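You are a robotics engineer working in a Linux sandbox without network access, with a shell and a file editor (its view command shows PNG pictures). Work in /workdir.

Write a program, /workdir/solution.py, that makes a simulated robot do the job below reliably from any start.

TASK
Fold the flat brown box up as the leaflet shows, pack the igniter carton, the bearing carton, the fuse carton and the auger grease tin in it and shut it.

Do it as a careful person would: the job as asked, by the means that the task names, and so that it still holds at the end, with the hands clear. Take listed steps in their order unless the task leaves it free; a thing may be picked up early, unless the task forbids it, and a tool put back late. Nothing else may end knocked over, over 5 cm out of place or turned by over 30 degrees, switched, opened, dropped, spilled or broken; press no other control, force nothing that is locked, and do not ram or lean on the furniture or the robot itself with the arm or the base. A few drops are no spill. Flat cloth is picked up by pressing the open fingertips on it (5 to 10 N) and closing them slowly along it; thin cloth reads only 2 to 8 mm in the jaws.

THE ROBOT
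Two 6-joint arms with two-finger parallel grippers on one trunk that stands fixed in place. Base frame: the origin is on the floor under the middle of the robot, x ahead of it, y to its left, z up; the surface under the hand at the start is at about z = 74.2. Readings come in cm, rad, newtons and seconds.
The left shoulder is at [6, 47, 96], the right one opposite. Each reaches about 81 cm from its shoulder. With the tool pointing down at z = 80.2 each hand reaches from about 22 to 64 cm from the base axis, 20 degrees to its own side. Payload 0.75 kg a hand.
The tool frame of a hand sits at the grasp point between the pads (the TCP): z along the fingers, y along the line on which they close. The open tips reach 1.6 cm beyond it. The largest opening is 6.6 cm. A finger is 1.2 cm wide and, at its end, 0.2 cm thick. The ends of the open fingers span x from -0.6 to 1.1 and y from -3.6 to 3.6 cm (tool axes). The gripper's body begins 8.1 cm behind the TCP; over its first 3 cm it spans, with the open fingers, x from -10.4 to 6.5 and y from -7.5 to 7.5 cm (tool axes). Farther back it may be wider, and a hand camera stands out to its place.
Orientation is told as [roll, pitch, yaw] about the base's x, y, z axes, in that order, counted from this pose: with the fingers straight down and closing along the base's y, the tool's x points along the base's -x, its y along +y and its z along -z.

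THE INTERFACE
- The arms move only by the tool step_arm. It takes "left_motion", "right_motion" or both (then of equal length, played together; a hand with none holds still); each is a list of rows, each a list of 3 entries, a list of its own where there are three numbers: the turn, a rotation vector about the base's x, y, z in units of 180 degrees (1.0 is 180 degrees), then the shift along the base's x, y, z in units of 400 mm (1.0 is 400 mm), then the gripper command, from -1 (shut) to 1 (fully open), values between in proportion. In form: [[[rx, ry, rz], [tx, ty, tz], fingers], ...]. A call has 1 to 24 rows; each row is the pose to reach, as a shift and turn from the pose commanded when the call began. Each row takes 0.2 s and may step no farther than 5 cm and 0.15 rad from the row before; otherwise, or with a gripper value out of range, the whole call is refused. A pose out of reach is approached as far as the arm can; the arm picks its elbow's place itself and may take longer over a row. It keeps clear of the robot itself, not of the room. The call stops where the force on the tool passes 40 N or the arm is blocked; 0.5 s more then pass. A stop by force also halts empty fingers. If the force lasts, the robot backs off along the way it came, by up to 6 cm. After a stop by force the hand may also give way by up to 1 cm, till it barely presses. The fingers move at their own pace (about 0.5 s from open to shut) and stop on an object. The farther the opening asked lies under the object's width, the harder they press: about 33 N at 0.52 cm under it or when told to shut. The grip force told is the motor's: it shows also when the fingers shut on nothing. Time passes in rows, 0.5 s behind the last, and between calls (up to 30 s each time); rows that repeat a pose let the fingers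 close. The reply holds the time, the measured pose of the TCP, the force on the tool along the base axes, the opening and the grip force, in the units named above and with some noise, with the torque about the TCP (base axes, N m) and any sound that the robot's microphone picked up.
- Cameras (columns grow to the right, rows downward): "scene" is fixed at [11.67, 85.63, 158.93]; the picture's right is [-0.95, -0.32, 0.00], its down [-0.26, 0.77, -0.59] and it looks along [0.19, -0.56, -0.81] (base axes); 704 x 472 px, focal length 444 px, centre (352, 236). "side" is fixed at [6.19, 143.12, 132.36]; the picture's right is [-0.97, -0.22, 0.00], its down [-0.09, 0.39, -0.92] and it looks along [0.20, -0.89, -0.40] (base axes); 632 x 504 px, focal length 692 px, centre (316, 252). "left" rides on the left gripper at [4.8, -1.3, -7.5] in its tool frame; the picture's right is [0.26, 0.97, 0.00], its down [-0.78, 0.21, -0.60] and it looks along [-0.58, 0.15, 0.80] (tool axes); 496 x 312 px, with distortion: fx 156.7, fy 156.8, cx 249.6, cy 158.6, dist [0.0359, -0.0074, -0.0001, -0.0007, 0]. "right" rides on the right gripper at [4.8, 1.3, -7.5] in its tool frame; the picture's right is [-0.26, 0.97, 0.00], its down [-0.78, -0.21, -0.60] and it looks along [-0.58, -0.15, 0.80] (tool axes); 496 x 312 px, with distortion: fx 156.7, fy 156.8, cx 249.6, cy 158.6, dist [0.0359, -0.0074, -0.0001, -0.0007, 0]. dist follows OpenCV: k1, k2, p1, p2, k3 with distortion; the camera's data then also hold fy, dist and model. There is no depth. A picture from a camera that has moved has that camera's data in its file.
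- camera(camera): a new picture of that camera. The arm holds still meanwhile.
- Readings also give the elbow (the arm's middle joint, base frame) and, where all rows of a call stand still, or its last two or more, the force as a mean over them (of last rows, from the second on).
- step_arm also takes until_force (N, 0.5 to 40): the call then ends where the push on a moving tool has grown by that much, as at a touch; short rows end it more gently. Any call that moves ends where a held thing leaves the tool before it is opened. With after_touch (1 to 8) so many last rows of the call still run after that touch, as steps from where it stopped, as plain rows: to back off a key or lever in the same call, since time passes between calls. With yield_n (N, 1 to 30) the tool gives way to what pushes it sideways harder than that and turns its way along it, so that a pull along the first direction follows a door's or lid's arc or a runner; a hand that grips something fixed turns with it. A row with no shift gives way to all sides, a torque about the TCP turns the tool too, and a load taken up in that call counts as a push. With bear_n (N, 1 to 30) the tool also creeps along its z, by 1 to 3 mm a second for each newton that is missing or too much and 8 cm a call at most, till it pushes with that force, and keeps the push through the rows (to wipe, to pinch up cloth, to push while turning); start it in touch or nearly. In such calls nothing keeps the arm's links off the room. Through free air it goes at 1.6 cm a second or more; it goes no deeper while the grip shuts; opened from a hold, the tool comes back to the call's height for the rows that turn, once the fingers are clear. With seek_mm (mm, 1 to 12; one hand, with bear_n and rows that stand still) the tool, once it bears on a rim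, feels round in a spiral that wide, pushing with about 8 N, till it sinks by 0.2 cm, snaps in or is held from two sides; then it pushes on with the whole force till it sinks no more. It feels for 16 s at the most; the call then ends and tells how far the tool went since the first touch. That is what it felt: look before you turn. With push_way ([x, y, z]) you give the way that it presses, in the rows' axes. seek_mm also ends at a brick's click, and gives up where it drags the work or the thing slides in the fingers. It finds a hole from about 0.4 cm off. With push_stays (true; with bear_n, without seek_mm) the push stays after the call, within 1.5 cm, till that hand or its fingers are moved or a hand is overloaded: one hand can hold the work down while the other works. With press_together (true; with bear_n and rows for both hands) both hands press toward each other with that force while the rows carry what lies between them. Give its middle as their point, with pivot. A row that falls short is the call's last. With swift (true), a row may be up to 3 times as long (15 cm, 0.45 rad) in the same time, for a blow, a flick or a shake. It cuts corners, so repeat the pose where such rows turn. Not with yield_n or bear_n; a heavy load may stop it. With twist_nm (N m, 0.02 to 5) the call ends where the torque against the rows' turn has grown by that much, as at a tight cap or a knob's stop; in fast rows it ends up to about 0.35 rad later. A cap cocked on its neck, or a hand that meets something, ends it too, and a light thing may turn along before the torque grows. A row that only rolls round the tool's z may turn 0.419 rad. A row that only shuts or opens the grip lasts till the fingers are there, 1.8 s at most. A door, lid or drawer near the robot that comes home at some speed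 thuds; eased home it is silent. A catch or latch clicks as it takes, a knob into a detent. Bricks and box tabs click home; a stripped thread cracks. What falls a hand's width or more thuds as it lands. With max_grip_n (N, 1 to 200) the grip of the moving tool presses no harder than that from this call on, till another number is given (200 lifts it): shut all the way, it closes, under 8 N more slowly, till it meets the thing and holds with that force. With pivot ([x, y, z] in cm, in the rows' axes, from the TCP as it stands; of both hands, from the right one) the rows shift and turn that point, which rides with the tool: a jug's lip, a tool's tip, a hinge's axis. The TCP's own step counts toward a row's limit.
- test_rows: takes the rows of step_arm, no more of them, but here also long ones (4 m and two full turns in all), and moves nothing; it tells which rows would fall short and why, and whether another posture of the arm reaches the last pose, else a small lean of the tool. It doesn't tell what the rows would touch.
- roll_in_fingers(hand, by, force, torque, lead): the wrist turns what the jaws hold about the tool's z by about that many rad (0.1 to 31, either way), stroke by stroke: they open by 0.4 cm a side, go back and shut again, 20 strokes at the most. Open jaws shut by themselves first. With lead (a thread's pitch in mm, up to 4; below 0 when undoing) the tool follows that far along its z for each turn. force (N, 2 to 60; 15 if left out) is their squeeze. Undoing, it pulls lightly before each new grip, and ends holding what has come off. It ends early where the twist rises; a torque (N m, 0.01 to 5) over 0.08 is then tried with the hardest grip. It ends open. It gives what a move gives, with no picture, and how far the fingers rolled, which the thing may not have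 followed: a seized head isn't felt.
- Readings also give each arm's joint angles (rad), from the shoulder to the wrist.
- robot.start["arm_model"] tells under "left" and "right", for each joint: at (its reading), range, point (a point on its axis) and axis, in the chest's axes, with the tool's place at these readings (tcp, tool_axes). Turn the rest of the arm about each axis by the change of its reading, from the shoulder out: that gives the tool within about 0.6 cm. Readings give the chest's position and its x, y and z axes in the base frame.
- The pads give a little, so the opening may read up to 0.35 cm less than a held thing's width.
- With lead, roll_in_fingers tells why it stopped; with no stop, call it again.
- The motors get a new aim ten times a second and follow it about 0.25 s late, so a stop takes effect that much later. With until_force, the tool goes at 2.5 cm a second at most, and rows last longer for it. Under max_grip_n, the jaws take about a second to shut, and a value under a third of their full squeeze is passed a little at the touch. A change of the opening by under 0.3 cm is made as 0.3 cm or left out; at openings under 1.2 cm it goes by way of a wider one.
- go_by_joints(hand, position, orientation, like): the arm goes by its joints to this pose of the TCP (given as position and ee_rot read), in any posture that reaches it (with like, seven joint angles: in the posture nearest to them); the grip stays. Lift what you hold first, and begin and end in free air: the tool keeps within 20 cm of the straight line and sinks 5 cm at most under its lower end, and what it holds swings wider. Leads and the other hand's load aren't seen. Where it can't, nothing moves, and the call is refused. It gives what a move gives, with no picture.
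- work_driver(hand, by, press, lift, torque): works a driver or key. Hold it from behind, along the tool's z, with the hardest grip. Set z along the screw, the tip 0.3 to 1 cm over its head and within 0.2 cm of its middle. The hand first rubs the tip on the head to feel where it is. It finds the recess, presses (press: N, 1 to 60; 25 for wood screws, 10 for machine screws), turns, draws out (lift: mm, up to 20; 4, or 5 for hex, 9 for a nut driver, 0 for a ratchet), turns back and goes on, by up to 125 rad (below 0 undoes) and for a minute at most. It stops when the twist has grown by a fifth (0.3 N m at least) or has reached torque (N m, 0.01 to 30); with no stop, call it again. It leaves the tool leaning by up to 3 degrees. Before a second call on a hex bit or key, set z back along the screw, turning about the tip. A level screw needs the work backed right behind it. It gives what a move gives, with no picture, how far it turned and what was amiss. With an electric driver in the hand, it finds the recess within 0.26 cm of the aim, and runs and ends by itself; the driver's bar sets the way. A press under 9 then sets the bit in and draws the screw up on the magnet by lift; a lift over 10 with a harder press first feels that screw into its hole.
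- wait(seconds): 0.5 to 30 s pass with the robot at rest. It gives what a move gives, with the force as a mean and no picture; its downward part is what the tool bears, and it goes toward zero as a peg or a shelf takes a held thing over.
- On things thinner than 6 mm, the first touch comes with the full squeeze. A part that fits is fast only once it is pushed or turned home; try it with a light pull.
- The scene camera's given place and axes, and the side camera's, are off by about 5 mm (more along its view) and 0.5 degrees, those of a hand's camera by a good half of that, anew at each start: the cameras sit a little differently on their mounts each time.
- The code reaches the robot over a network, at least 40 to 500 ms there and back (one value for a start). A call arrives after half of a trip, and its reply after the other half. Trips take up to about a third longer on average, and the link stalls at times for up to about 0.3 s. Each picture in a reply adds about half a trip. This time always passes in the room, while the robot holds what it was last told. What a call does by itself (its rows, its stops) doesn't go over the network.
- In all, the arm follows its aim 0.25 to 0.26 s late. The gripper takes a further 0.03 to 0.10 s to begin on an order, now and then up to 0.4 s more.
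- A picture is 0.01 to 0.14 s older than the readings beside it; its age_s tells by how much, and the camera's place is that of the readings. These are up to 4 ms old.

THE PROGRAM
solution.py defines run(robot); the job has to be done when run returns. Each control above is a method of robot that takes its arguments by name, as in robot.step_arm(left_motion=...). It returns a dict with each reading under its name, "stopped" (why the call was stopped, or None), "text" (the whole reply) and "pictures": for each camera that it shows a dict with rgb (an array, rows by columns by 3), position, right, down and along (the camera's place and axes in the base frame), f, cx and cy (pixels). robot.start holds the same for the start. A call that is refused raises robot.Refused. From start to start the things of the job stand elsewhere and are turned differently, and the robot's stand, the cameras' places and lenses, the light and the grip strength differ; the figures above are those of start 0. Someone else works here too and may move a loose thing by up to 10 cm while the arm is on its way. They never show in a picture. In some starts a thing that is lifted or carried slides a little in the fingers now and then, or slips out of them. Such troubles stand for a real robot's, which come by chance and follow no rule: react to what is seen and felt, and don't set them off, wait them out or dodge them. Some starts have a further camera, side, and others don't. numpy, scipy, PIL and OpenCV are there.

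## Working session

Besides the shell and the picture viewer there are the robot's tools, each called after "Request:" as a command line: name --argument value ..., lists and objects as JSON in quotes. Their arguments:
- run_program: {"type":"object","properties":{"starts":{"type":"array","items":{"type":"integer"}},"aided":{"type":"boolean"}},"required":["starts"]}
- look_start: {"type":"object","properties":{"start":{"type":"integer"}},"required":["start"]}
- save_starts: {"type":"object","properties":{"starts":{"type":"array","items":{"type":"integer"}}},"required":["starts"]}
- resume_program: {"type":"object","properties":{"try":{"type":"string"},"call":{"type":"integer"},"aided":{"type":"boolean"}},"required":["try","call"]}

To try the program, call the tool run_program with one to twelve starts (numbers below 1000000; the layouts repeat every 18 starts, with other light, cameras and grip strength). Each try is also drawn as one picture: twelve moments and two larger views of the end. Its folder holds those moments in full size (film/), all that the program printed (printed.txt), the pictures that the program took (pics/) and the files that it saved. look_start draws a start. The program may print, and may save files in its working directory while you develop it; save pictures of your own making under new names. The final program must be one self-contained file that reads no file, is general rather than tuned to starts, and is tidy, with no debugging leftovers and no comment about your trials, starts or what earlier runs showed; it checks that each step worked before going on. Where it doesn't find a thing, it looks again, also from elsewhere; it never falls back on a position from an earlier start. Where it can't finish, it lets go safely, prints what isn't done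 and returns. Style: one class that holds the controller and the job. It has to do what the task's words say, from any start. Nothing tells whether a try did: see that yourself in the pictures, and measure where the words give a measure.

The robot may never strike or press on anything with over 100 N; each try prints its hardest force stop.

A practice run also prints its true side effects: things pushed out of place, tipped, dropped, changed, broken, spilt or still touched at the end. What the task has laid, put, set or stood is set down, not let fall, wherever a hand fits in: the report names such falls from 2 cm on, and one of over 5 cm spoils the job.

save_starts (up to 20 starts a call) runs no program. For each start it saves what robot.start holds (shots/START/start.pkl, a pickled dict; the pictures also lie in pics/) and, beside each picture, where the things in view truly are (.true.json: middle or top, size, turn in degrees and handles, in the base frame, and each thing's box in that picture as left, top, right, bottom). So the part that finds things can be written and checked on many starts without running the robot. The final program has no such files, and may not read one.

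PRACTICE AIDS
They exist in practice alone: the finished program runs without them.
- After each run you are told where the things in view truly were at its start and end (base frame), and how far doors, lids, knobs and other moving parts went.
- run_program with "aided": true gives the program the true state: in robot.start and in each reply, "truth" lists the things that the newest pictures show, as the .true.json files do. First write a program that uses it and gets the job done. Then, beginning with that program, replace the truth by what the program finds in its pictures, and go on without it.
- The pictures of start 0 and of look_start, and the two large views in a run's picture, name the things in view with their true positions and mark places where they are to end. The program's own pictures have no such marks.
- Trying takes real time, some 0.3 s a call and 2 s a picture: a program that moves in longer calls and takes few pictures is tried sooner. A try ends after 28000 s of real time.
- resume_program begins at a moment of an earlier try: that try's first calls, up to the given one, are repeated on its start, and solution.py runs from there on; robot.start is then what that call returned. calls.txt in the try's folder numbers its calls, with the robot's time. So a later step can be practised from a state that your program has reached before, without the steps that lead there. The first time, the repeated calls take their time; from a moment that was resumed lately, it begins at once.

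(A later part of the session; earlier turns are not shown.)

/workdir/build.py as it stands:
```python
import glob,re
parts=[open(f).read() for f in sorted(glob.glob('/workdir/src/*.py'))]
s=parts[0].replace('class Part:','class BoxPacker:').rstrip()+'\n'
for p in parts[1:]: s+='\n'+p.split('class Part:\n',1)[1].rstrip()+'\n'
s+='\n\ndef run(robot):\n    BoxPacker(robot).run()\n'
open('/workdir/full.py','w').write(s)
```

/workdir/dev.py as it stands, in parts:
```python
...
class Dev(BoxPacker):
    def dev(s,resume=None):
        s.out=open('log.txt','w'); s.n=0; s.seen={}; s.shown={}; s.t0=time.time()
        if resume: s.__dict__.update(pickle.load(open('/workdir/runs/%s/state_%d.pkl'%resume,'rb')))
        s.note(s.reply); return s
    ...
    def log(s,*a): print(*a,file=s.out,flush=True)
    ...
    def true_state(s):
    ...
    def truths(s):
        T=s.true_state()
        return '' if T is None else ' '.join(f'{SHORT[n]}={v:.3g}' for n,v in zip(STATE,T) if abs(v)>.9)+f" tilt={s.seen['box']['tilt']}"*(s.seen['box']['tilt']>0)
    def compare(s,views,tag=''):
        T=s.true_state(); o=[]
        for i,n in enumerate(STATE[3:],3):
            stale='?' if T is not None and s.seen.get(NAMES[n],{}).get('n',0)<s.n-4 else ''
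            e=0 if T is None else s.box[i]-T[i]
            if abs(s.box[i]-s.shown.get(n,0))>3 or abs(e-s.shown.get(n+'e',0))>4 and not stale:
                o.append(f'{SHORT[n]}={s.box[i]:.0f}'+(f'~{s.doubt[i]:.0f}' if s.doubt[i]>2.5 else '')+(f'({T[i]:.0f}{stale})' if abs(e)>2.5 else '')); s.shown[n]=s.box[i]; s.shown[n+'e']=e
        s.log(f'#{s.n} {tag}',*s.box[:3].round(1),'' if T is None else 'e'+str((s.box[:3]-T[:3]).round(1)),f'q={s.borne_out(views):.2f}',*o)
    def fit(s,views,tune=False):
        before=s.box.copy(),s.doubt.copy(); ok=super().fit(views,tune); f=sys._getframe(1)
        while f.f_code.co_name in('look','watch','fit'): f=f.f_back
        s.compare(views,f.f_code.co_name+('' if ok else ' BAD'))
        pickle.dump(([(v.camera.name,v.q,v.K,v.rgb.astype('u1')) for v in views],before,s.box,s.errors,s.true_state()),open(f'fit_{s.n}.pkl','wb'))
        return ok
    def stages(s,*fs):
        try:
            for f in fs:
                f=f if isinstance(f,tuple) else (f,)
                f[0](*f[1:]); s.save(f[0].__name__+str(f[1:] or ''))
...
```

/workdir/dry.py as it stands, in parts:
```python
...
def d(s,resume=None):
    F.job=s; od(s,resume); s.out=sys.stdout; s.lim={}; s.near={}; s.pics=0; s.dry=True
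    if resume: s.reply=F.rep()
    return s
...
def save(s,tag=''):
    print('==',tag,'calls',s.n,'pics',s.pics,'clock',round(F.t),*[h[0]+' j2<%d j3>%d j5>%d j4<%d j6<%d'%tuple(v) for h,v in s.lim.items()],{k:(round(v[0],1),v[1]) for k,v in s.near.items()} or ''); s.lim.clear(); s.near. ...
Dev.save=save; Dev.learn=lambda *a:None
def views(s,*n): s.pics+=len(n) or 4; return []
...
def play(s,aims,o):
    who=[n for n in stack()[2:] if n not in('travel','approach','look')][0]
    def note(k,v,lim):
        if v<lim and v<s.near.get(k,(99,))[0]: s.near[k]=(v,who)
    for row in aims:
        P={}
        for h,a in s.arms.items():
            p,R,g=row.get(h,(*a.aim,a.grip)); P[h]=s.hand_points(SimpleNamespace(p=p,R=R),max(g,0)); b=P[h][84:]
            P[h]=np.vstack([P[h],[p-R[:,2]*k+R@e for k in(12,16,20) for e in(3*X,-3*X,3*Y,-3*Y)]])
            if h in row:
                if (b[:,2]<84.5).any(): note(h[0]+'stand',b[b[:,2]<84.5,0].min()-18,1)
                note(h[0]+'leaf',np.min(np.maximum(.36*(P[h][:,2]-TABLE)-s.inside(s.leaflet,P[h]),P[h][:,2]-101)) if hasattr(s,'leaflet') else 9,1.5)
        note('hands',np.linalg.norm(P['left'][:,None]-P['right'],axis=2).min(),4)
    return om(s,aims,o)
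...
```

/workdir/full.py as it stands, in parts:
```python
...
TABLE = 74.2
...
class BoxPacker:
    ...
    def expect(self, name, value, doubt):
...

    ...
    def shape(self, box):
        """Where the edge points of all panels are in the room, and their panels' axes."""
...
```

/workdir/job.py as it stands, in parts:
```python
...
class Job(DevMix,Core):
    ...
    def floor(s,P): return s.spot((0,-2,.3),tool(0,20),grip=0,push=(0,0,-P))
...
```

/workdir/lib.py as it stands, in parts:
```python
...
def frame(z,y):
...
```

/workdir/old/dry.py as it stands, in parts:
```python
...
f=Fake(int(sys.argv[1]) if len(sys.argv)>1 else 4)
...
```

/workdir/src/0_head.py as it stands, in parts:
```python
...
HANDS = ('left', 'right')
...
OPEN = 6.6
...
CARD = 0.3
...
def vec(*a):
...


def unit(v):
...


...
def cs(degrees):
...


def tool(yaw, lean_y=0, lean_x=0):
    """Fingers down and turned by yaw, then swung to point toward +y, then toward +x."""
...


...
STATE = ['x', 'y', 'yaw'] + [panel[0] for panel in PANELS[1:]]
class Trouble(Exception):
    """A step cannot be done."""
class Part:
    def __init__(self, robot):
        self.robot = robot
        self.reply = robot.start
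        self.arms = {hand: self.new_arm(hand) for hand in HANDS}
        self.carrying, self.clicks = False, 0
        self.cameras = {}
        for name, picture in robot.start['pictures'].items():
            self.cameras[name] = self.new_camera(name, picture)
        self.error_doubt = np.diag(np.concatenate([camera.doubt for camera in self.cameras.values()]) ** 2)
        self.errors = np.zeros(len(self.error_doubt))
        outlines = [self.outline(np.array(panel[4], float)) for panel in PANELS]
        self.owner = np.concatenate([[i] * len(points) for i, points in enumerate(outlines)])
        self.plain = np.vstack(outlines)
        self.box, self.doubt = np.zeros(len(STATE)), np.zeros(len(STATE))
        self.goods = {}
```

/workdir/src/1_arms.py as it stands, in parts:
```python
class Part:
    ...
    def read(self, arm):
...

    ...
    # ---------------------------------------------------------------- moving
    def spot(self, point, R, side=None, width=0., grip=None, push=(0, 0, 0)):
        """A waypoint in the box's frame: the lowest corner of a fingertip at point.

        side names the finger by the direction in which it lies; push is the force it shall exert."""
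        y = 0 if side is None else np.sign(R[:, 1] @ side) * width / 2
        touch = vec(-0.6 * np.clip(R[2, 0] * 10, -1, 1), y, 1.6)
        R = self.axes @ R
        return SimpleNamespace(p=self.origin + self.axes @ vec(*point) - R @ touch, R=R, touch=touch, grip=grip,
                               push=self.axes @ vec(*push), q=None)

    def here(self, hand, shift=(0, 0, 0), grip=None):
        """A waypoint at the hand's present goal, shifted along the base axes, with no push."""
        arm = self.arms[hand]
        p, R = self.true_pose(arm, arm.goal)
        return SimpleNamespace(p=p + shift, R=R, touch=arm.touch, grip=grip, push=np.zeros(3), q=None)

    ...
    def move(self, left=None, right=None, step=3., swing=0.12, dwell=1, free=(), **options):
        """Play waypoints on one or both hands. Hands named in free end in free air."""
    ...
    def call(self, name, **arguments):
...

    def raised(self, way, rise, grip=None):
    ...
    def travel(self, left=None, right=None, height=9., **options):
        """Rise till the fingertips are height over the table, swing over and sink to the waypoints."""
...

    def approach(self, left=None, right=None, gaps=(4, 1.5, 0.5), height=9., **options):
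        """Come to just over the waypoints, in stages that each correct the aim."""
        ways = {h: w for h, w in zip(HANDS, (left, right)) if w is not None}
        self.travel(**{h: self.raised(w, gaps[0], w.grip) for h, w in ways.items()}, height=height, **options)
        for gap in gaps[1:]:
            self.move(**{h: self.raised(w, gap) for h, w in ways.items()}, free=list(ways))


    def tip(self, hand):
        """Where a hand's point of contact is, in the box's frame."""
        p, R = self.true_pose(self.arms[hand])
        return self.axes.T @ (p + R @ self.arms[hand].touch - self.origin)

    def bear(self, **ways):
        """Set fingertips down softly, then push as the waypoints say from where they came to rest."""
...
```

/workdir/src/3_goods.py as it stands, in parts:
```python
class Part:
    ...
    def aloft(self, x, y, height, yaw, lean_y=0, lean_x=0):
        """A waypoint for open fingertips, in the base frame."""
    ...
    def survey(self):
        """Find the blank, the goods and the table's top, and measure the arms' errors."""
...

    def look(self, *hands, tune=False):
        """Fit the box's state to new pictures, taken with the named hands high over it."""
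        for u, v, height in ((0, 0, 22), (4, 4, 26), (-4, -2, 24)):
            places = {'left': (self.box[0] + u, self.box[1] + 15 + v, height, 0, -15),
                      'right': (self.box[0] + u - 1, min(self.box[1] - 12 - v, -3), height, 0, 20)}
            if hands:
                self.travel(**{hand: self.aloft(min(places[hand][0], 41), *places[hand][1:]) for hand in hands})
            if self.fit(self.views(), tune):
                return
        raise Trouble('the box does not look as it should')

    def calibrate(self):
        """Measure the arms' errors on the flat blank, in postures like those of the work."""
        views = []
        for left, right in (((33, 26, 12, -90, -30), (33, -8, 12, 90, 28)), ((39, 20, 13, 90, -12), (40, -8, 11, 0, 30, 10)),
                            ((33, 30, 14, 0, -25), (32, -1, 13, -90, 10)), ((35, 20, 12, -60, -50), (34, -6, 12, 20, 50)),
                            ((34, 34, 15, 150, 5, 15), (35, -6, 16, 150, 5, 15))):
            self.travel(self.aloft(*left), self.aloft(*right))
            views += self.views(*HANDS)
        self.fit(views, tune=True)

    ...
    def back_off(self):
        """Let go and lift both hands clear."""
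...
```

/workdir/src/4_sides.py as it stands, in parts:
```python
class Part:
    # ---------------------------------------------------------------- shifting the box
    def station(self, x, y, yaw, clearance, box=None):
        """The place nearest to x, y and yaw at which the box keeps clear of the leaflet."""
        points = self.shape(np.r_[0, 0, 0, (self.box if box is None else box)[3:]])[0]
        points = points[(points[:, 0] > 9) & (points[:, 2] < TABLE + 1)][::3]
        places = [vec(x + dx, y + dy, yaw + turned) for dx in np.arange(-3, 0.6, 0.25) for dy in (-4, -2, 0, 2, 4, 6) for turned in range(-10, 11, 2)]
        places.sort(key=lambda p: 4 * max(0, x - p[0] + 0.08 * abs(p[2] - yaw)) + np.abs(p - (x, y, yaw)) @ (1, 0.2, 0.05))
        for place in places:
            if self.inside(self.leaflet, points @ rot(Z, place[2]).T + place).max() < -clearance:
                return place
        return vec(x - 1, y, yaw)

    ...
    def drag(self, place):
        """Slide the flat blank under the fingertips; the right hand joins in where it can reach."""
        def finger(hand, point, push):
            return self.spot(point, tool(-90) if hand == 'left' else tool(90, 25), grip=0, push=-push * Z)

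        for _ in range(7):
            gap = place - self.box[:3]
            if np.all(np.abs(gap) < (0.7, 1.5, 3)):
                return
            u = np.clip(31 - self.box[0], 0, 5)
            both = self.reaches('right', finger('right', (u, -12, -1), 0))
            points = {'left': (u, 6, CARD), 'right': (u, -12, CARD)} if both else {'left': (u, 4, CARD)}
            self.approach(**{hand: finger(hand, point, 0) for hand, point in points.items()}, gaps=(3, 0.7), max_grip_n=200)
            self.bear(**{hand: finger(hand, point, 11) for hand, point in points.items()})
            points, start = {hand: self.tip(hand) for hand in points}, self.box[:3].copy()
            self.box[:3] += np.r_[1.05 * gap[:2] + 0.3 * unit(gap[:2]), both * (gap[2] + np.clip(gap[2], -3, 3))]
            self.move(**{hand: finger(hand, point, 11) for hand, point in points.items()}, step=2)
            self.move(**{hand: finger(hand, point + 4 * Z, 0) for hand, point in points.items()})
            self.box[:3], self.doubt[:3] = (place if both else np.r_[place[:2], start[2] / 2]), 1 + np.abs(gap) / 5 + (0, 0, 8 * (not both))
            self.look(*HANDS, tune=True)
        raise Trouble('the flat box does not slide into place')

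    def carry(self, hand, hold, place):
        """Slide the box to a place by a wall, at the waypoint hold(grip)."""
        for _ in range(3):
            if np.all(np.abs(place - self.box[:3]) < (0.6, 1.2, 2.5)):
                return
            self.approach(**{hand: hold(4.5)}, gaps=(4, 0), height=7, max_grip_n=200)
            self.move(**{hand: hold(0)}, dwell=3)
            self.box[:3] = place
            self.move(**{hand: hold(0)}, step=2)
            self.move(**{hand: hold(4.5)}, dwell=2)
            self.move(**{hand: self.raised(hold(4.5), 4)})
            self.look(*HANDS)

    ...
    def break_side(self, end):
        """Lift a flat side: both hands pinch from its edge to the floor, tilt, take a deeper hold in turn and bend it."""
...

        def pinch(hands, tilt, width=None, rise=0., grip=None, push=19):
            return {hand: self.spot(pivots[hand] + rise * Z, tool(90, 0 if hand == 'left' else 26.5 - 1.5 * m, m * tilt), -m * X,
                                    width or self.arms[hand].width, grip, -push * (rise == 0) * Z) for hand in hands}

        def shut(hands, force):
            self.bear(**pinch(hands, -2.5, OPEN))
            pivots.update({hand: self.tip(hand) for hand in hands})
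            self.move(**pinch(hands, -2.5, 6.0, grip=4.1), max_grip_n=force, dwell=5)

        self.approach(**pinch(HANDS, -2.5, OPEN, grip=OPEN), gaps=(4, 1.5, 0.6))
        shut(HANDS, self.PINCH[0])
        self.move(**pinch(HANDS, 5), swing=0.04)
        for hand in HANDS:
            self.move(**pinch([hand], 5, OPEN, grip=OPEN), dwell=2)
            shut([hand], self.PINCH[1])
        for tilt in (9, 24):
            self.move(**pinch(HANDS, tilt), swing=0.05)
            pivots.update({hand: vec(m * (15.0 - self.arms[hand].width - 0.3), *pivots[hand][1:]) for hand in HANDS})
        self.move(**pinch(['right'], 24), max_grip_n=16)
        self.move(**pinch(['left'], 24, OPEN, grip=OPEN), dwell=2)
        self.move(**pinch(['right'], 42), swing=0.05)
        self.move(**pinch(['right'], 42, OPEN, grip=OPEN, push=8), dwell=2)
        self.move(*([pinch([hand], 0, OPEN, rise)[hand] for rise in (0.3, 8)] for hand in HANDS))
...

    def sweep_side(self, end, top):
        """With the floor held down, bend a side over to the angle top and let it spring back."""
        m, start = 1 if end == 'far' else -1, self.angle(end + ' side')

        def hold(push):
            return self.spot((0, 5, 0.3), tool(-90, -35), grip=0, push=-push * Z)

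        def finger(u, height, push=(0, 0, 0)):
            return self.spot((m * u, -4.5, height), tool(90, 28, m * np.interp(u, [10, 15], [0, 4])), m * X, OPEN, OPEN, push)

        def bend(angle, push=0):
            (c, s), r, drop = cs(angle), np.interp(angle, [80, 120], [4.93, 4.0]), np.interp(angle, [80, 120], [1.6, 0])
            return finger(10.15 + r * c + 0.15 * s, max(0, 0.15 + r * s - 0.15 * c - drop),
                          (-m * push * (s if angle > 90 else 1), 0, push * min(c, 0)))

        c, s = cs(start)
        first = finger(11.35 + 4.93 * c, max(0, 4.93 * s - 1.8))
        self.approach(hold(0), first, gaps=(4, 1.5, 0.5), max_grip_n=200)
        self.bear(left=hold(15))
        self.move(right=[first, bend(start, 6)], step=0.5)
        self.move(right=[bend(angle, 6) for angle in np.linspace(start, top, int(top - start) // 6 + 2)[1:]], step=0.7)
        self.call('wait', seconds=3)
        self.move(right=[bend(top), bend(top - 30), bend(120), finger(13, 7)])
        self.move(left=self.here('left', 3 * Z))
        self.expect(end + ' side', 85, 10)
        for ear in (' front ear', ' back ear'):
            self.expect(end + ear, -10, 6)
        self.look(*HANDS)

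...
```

```bash
cd /workdir && python3 - <<'E'
p='src/1_arms.py'; s=open(p).read()
a=s.index("    def spot(self"); b=s.index("    def here(self")
s=s[:a]+'''    def waypoint(self, point, R, grip=None, push=(0, 0, 0), touch=1.6 * Z):
        """The hand's point touch, by default that between its fingertips, at a point in the box's frame."""
        R = self.axes @ R
        return SimpleNamespace(p=self.origin + self.axes @ vec(*point) - R @ touch, R=R, touch=touch, grip=grip,
                               push=self.axes @ vec(*push), q=None)

    def spot(self, point, R, side=None, width=0., grip=None, push=(0, 0, 0)):
        """A waypoint for the lowest corner of a fingertip; side names the finger by the way in which it lies."""
        y = 0 if side is None else np.sign(R[:, 1] @ side) * width / 2
        return self.waypoint(point, R, grip, push, vec(-0.6 * np.clip(R[2, 0] * 10, -1, 1), y, 1.6))

    def grasp(self, point, along, across, grip=None, push=(0, 0, 0)):
        """A waypoint by the way that the fingers point and the way that they close."""
        z = unit(along)
        y = unit(across - z * (across @ z))
        return self.waypoint(point, np.column_stack([np.cross(y, z), y, z]), grip, push)

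'''+s[b:]
a=s.index("    def approach(self"); b=s.index("    def tip(self")
s=s[:a]+'''    def approach(self, ways, gaps=(4, 1.5, 0.6), height=9., **options):
        """Come to just over the waypoints that ways() gives, in stages that each correct the aim, with a look on the way."""
        for _ in range(4):
            before = ways()
            self.travel(**{h: self.raised(w, gaps[0], w.grip) for h, w in before.items()}, height=height, **options)
            self.look(glance=True)
            if all(np.linalg.norm(w.p - before[h].p) < 1.2 for h, w in ways().items()):
                break
        for gap in gaps[1:]:
            self.move(**{h: self.raised(w, gap) for h, w in ways().items()}, free=list(before))

'''+s[b:]
open(p,'w').write(s)

p='src/3_goods.py'; s=open(p).read()
a=s.index("    def look(self"); b=s.index("    def calibrate")
s=s[:a]+'''    def look(self, *hands, tune=False, glance=False):
        """Fit the box's state to new pictures, taken with the named hands high over it."""
        for u, v, height in ((0, 0, 22), (4, 4, 26), (-4, -2, 24)):
            places = {'left': (self.box[0] + u, self.box[1] + 15 + v, height, 0, -15),
                      'right': (self.box[0] + u - 1, min(self.box[1] - 12 - v, -3), height, 0, 20)}
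            if hands:
                self.travel(**{hand: self.aloft(min(places[hand][0], 41), *places[hand][1:]) for hand in hands})
            if self.fit(self.views(*('scene', *HANDS) * glance), tune):
                return
            glance = False
        raise Trouble('the box does not look as it should')

'''+s[b:]
open(p,'w').write(s)

p='src/4_sides.py'; s=open(p).read()
s=s.replace("self.approach(**{hand: finger(hand, point, 0) for hand, point in points.items()}, gaps=(3, 0.7), max_grip_n=200)","self.approach(lambda: {hand: finger(hand, point, 0) for hand, point in points.items()}, gaps=(3, 0.7), max_grip_n=200)\n            gap = place - self.box[:3]")
s=s.replace("self.approach(**{hand: hold(4.5)}, gaps=(4, 0), height=7, max_grip_n=200)","self.approach(lambda: {hand: hold(4.5)}, gaps=(4, 0), height=7, max_grip_n=200)")
s=s.replace("self.approach(**pinch(HANDS, -2.5, OPEN, grip=OPEN), gaps=(4, 1.5, 0.6))","self.approach(lambda: pinch(HANDS, -2.5, OPEN, grip=OPEN))")
s=s.replace("self.PINCH[0]","9").replace("self.PINCH[1]","11")
a=s.index("    def sweep_side")
s=s[:a]+'''    def sweep_side(self, end):
        """With the floor held down, bend a side far enough over for it to spring back upright."""
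        m, name = 1 if end == 'far' else -1, end + ' side'

        def hold():
            return self.spot((0, 5, CARD), tool(-90, -35), grip=0, push=-15 * Z)

        def finger(u, height, push=(0, 0, 0)):
            return self.spot((m * u, -4.5, height), tool(90, 28, m * np.interp(u, [10, 15], [0, 2])), m * X, OPEN, OPEN, push)

        def beside():
            c, s = cs(self.angle(name))
            return finger(11.35 + 4.93 * c, max(0.4, 4.93 * s - 1.8))

        def bend(angle, push=0):
            (c, s), r, drop = cs(angle), np.interp(angle, [80, 120], [4.93, 4.0]), np.interp(angle, [80, 120], [1.6, 0])
            return finger(10.15 + r * c + 0.15 * s, max(0.4, 0.15 + r * s - 0.15 * c - drop),
                          (-m * push * (s if angle > 90 else 1), 0, push * min(c, 0)))

        self.approach(lambda: {'left': hold(), 'right': beside()}, max_grip_n=200)
        self.bear(left=hold())
        start, top = self.angle(name), 146
        self.move(right=[beside(), bend(start, 6)], step=0.5)
        self.move(right=[bend(angle, 6) for angle in np.linspace(start, top, int(top - start) // 6 + 2)[1:]], step=0.7)
        for _ in range(3):
            u, _, height = self.tip('right')
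            short = 147 - np.degrees(np.arctan2(height - 0.15, m * u - 10.15))
            if short > 2:
                top = min(top + short + 1, 170)
                self.move(right=bend(top, 6), step=0.5)
        self.call('wait', seconds=4)
        self.move(right=[bend(top), bend(130), bend(115), finger(13, 7)])
        self.move(left=self.here('left', 3 * Z))
        self.expect(name, 85, 10)
        for ear in (' front ear', ' back ear'):
            self.expect(end + ear, -13, 10)
        self.look(*HANDS)

    def fold_side(self, end):
        name = end + ' side'
        self.attempt(f'lifting the {name}', lambda: self.break_side(end), lambda: self.angle(name) > 11, 4)
        self.attempt(f'folding the {name}', lambda: self.sweep_side(end), lambda: self.angle(name) > 78)
'''
open(p,'w').write(s)
E
cat > src/5_front.py <<'E'
class Part:
    # ---------------------------------------------------------------- the ears and the front wall
    def hold_floor(self, hand, v, R):
        def hold():
            return {hand: self.spot((0, v, CARD), R, grip=0, push=-15 * Z)}

        self.approach(hold, gaps=(3, 0.7), height=7, max_grip_n=200)
        self.bear(**hold())

    def bend_ear(self, name):
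        """Walk an ear round with one finger, then squeeze it toward its side wall with the other."""
        m, e = 1 if 'far' in name else -1, 1 if 'back' in name else -1
        hand, top = ('left', 165) if e > 0 else ('right', 158)

        def finger(angle, which, width=None, gap=0., height=0.8, push=0):
            c, s = cs(angle)
            out, tilt = vec(m * c, e * s, 0), np.interp(angle, [0, 40], [10, 0])
            point = vec(m * 10.2, e * 9.35, height + tilt / 9) + 4.3 * vec(-m * s, e * c, 0) + (0.55 * abs(s) + 0.15 + gap) * out
            if width is None:
                width = 10.3 - m * point[0] + np.interp(angle, [100, 140], [1.4, 0])
            return self.spot(point, tool(-90 * e, -24 * e, m * tilt), which * m * X, width, width, -push * out)

        start = min(self.angle(name), -10)
        self.approach(lambda: {hand: finger(start, 1, 6, 2)}, gaps=(4.5, 0), height=7)
        self.move(**{hand: [finger(angle, 1, np.interp(angle, [30, 80], [6, 4]), push=4) for angle in np.linspace(start, 80, 9)]
                     + [finger(80, 1, width, push=4) for width in (2.6, 1.3, 0)]
                     + [finger(80, -1, width, push=4) for width in (1.4, 2.8, 4.2, 5.6)]}, step=1.5)
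        for angles in (np.linspace(80, 125, 5), np.linspace(125, top, 5)):
            self.move(**{hand: [finger(angle, -1, push=3 * (angle < 130)) for angle in angles]}, step=1.5)
        self.move(**{hand: [finger(angle, -1) for angle in (150, 135, 120, 100)]
                     + [finger(80, -1, 5.6, 1, height) for height in (0.8, 7)]}, step=1.5)
        self.expect(name, 83, 30)
        self.look(hand)

    def fold_ears(self, which):
        names = [f'{end} {which} ear' for end in ('far', 'near')]

        def bend_both():
            holder = ('left', 4, tool(-90, -32)) if which == 'front' else ('right', -2, tool(0, 20))
            self.hold_floor(*holder)
            for name in names:
                if self.angle(name) < 55:
                    self.bend_ear(name)
            self.move(**{holder[0]: self.here(holder[0], 7 * Z)}, free=holder[:1])

        self.attempt(f'folding the {which} ears', bend_both, lambda: min(map(self.angle, names)) > 55)
        for name in names:
            self.expect(name, 85, 0)

    def front_slope(self):
        return self.angle('front') + (self.angle('rim') + self.angle('inner')) / 2

    def lift_front(self):
        """Tilt the blank by a side wall, get a finger under the front panels and bend them up."""
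        def wall(grip, tilt=0, push=0):
            return self.spot((10.35, -1, 2.8 + 36.4 * np.tan(np.radians(tilt))), tool(90, -25 - tilt), grip=grip, push=-push * Z)

        def finger(angle, push=0, gap=0):
            (c, s), lean = cs(angle), np.interp(angle, [12, 60], [35, 20])
            point = (5.5, -9.15 - 10.4 * c + 2 * cs(lean + 3)[1] - gap, 0.15 + 10.4 * s - 2 * cs(lean + 3)[0])
            return self.spot(point, tool(0, lean), -Y, 5, 5, push * vec(0, s, c))

        self.approach(lambda: {'left': wall(3.5), 'right': finger(10, gap=3.5)}, gaps=(4, 0))
        self.move(wall(0), max_grip_n=25, dwell=4)
        self.move(wall(0, 3.5))
        self.move(right=finger(10), step=1)
        self.move(wall(0, 0, 12))
        self.move(right=[finger(angle, 4) for angle in np.linspace(10, 75, 10)[1:]], step=2)
        self.move(right=[finger(angle) for angle in (60, 45, 30)] + [finger(25, gap=4)], step=2)
        self.move(wall(3), dwell=3)
        self.move(self.here('left', 5 * Z))
        for name, angle, doubt in (('front', 30, 12), ('rim', 0, 3), ('inner', 0, 4)):
            self.expect(name, angle, doubt)
        self.look(*HANDS)

    def roll_front(self):
        """Push the front wall upright, and with one finger behind it roll its inner wall over with the other."""
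        def low(angle, gap=0):
            c, s = cs(angle)
            return self.spot((0, -9.45 - 10 * c - gap, 10 * s - 1.65), tool(0, 28), Y, 1.5, 1.5, (0, 4 * (gap == 0), 0))

        def roll(angle, grip=None):
            (c, s), (c2, s2) = cs(angle), cs(min(0.7 * angle, 90))
            lean, r = np.interp(angle, [90, 115, 135, 160], [28, 24, 13, 0]), np.interp(angle, [90, 125], [3.6, 4.1])
            v, height = -9.15 + 0.68 * s2 + r * s - 0.15 * c, 5.05 + 0.68 * c2 + r * c + 0.15 * s
            width = np.interp(angle, [0, 40, 70], [1.5, 0.8, 0.1]) + (v + 9.3) / cs(lean)[0]
            push = np.interp(angle, [0, 30, 110, 140, 170, 180], [3, 5, 7, 10, 10, 4]) * (vec(0, c, -s) if angle < 90 else -Z)
            return self.spot((0, v, height), tool(0, lean), Y, width, width if grip is None else grip, push)

        self.hold_floor('left', 3, tool(90, -32))
        self.approach(lambda: {'right': low(self.front_slope(), 3)}, gaps=(4, 0), height=11)
        self.move(right=[low(angle) for angle in np.linspace(self.front_slope(), 85, 6)] + [roll(0)], step=1.5)
        for first, last in ((10, 90), (100, 130), (140, 150), (160, 160), (170, 170), (180, 180)):
            self.move(right=[roll(angle) for angle in range(first, last + 1, 10)], step=1)
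        self.move(right=roll(180, 0), dwell=3)
        self.move(right=self.here('right', grip=3), dwell=2)
        self.move(right=self.here('right', 7 * Z), free=['right'])
        self.move(left=self.here('left', 7 * Z), free=['left'])
        for name, angle, doubt in (('front', 90, 12), ('rim', 75, 15), ('inner', 100, 30)):
            self.expect(name, angle, doubt)
        self.look(*HANDS)

    def click_tabs(self):
        """Stroke down the double wall with the jaws just about it, till its tabs click into the floor."""
        def jaws(height, grip, push=0):
            return self.spot((0, -8.8, height), tool(0), grip=grip, push=-push * Z)

        before = self.clicks
        self.approach(lambda: {'right': jaws(2.2, 2.5)}, gaps=(5.5, 2, 0), height=7, max_grip_n=200)
        for width in (0.95, 0.85, 0.75, 0.6):
            self.move(right=jaws(2.2, width), dwell=4)
            self.move(right=jaws(1, width, 14), step=0.3, dwell=3)
            self.move(right=jaws(1, 2.5), dwell=2)
            if self.clicks >= before + 2:
                break
            self.move(right=jaws(2.2, 2.5))
        self.move(right=jaws(7.5, 2.5), free=['right'])
        self.latched = self.clicks >= before + 2

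    def fold_front(self):
        self.attempt('lifting the front wall', self.lift_front, lambda: self.front_slope() > 20)
        self.attempt('rolling the front wall over', self.roll_front, lambda: self.angle('rim') + self.angle('inner') > 150)
        self.attempt('clicking the tabs home', self.click_tabs, lambda: self.latched)
        for name, angle in (('front', 90), ('rim', 82), ('inner', 98)):
            self.expect(name, angle, 0)

    def front_wall(self, grip, height=2.5, tilt=0, push=0):
        """The right hand's hold on the finished front wall, by which it may tip the box toward itself."""
        c, s = cs(tilt)
        return self.spot((0, -9.3 + 0.5 * c - height * s, 0.5 * s + height * c), tool(0, 1 + tilt), grip=grip, push=-push * Z)
E
cat > src/9_tail.py <<'E'
class Part:
    # ---------------------------------------------------------------- the job
    def attempt(self, what, step, done, tries=3):
        """Repeat a step till it is seen to be done."""
        for _ in range(tries):
            if done():
                return
            try:
                step()
            except Trouble as trouble:
                self.recover(trouble)
        if not done():
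            raise Trouble(f'{what} did not succeed')

    def recover(self, trouble):
        self.back_off()
        self.look(*HANDS)

    def prepare(self):
        self.survey()
        standing = np.where(np.equal(STATE, 'far side'), 90., 0)
        self.stations = {'far': self.station(32.5, 7.3, 0, 3), 'near': self.station(40.3, 5, 0, 0.7, standing)}
        self.free_line = min(-19, self.stations['near'][1] - 22.5)

    def far_side(self):
        self.drag(self.stations['far'])
        self.calibrate()
        self.fold_side('far')

    def near_side(self):
        self.carry('left', self.far_wall, self.stations['near'])
        self.fold_side('near')

    def front_ears(self):
        self.carry('left', self.far_wall, self.station(35.5, 7, 0, 1.5))
        self.fold_ears('front')

    def run(self):
        self.prepare()
E
sed -i 's/        self.carrying, self.clicks = False, 0/        self.carrying, self.clicks, self.latched = False, 0, False/' src/0_head.py
python3 - <<'E'
p='/workdir/dev.py'; s=open(p).read()
s=s.replace("while f.f_code.co_name in('look','watch','fit'): f=f.f_back\n        s.compare(views,f.f_code.co_name+('' if ok else ' BAD'))","while f.f_code.co_name in('look','watch','fit'): f=f.f_back\n        T=s.true_state(); e=np.zeros(3) if T is None else s.box[:3]-T[:3]; last=getattr(s,'last_e',e); s.last_e=e\n        if f.f_code.co_name!='approach' or not ok or np.any(np.abs(e-last)>(.3,.3,1)) or np.abs(s.box-before[0])[3:].max()>6 or np.abs(s.box-before[0])[:2].max()>1: s.compare(views,f.f_code.co_name+('' if ok else ' BAD'))")
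s+='''    def recover(s,t):
        s.log('TROUBLE',s.n,str(t)[:90],[f'{f.name}:{f.lineno}' for f in traceback.extract_tb(t.__traceback__)[1:-1]],s.truths())
        if getattr(s,'strict',0): raise RuntimeError('strict')
        super().recover(t)
'''
open(p,'w').write(s)
p='/workdir/dry.py'; s=open(p).read()
s=s.replace("s.dry=True","s.dry=s.strict=True").replace("{k:(round(v[0],1),v[1]) for k,v in s.near.items()} or ''","*['%s %.1f %s'%(k,*v) for k,v in s.near.items()]").replace("if n not in('travel','approach','look')][0]","if n not in('travel','approach','look','move','bear')][0]")
open(p,'w').write(s)
E
python3 build.py; cat > solution.py <<'E'
import sys; sys.path.insert(0,'/workdir')
from dev import *
def run(robot):
    s=Dev(robot).dev()
    s.stages(s.prepare,s.clear_the_table,s.far_side,s.near_side,s.front_ears,s.fold_front)
E
timeout 550 python3 dry.py 3 4 9 14 2>&1 | grep -v "== prepare\|  > \|== clear" | cut -c1-220
```

```text
START 3
TROUBLE 78 the right hand cannot reach [46.2  5.7 76.4] ['<lambda>:977', 'break_side:933', 'move:261'] 
FAILED RuntimeError('strict') ['far_side:1136', 'fold_side:977', 'attempt:1119', 'recover:60']

START 4
== far_side calls 72 pics 43 clock 156 l j2<49 j3>66 j5>26 j4<80 j6<165 r j2<59 j3>50 j5>12 j4<92 j6<146 hands 0.1 drag
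== near_side calls 114 pics 64 clock 233 l j2<44 j3>78 j5>18 j4<60 j6<152 r j2<52 j3>76 j5>18 j4<54 j6<68 hands 3.1 break_side
== front_ears calls 140 pics 88 clock 292 l j2<44 j3>78 j5>22 j4<63 j6<120 r j2<57 j3>56 j5>21 j4<43 j6<69 rstand 0.8 bend_ear hands 3.6 bend_ear
== fold_front calls 177 pics 108 clock 356 l j2<46 j3>73 j5>26 j4<62 j6<116 r j2<52 j3>62 j5>28 j4<59 j6<57 hands 2.3 lift_front
START 9
== far_side calls 73 pics 43 clock 163 l j2<49 j3>66 j5>26 j4<80 j6<165 r j2<59 j3>50 j5>12 j4<92 j6<146 hands 0.0 drag lleaf 0.8 break_side
== near_side calls 115 pics 64 clock 240 l j2<44 j3>80 j5>18 j4<67 j6<166 r j2<53 j3>75 j5>23 j4<50 j6<91 hands 3.2 break_side lstand -0.2 shut
== front_ears calls 141 pics 88 clock 300 l j2<43 j3>81 j5>21 j4<64 j6<138 r j2<59 j3>52 j5>22 j4<42 j6<71 hands 3.6 bend_ear
== fold_front calls 178 pics 108 clock 363 l j2<45 j3>74 j5>25 j4<63 j6<117 r j2<52 j3>61 j5>31 j4<56 j6<54 hands 2.3 lift_front
START 14
== far_side calls 81 pics 45 clock 172 l j2<50 j3>63 j5>27 j4<77 j6<165 r j2<58 j3>53 j5>14 j4<91 j6<146 hands 0.1 drag lleaf 0.1 break_side rleaf 0.5 break_side
== near_side calls 123 pics 66 clock 248 l j2<43 j3>80 j5>19 j4<66 j6<162 r j2<51 j3>80 j5>19 j4<51 j6<85 lleaf 1.4 carry lstand -0.9 shut rstand 0.6 shut hands 3.2 break_side
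== front_ears calls 149 pics 90 clock 308 l j2<43 j3>81 j5>22 j4<63 j6<133 r j2<57 j3>56 j5>21 j4<43 j6<69 rstand 0.8 bend_ear hands 3.6 bend_ear
== fold_front calls 186 pics 110 clock 371 l j2<46 j3>73 j5>26 j4<62 j6<116 r j2<52 j3>62 j5>29 j4<59 j6<57 lleaf 1.2 lift_front hands 2.3 lift_front
```

```bash
cd /workdir && python3 - <<'E'
p='src/4_sides.py'; s=open(p).read()
s=s.replace("tool(-90) if hand == 'left' else tool(90, 25)","tool(0) if hand == 'left' else tool(90, 25)")
s=s.replace("tool(90, 0 if hand == 'left' else 26.5 - 1.5 * m, m * tilt), -m * X,\n","tool(90, leans[hand], m * tilt), -m * X,\n")
s=s.replace("push=19):\n","push=19):\n            leans = {'left': 0, 'right': np.interp(tilt, [9, 42], [25, 17]) if m > 0 else 25}\n")
a=s.index("    def station"); b=s.index("        for place in places:")
s=s[:a]+'''    def station(self, x, y, clearance, leeway=0., box=None):
        """The place nearest to x and y, and hardly more than leeway nearer the robot, where the box is clear of the leaflet."""
        points = self.shape(np.r_[0, 0, 0, (self.box if box is None else box)[3:]])[0]
        points = points[(points[:, 0] > 9) & (points[:, 2] < TABLE + 1)][::3]
        places = [vec(x + dx, y + dy, yaw) for dx in np.arange(-4, 0.6, 0.25) for dy in (-4, -2, 0, 2, 4, 6) for yaw in range(-10, 11, 2)]
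        places.sort(key=lambda p: 4 * max(0, x - leeway - p[0] + 0.08 * abs(p[2])) + np.abs(p - (x, y, 0)) @ (0.4, 0.25, 0.08))
'''+s[b:]
s=s.replace("return vec(x - 1, y, yaw)","return vec(x - leeway - 1, y, 0)")
open(p,'w').write(s)
p='src/9_tail.py'; s=open(p).read()
s=s.replace("self.station(32.5, 7.3, 0, 3)","self.station(32.5, 7.3, 4, 3)").replace("self.station(40.3, 5, 0, 0.7, standing)","self.station(40.3, 5, 0.7, 0, standing)").replace("self.station(35.5, 7, 0, 1.5)","self.station(35.5, 7, 1.5, 0.5)")
open(p,'w').write(s)
E
python3 build.py; timeout 550 python3 dry.py 3 14 2>&1 | grep -v "== prepare\|  > \|== clear" | cut -c1-220
```

```text
START 3
== far_side calls 92 pics 47 clock 199 l j2<46 j3>73 j5>24 j4<87 j6<167 r j2<59 j3>50 j5>21 j4<82 j6<146 hands 1.0 break_side
== near_side calls 134 pics 68 clock 276 l j2<43 j3>80 j5>16 j4<61 j6<151 r j2<51 j3>78 j5>19 j4<53 j6<61 lleaf 1.2 carry hands 2.4 break_side rstand -0.9 break_side lstand 0.0 shut
== front_ears calls 160 pics 92 clock 336 l j2<43 j3>81 j5>22 j4<63 j6<120 r j2<57 j3>56 j5>21 j4<43 j6<69 rstand 0.8 bend_ear hands 3.6 bend_ear
== fold_front calls 197 pics 112 clock 399 l j2<46 j3>73 j5>26 j4<62 j6<116 r j2<52 j3>62 j5>28 j4<59 j6<57 hands 2.3 lift_front
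START 14
== far_side calls 81 pics 45 clock 172 l j2<49 j3>66 j5>26 j4<79 j6<165 r j2<56 j3>56 j5>22 j4<82 j6<146 hands 0.9 break_side lleaf 1.1 break_side rleaf 1.4 break_side
== near_side calls 123 pics 66 clock 248 l j2<43 j3>80 j5>18 j4<66 j6<162 r j2<51 j3>78 j5>21 j4<48 j6<79 lleaf 1.4 carry hands 2.5 break_side lstand -0.9 shut rstand 0.5 shut
== front_ears calls 149 pics 90 clock 308 l j2<43 j3>81 j5>22 j4<63 j6<133 r j2<57 j3>56 j5>21 j4<43 j6<69 rstand 0.8 bend_ear hands 3.6 bend_ear
== fold_front calls 186 pics 110 clock 371 l j2<46 j3>73 j5>26 j4<62 j6<116 r j2<52 j3>62 j5>29 j4<59 j6<57 lleaf 1.2 lift_front hands 2.3 lift_front
```

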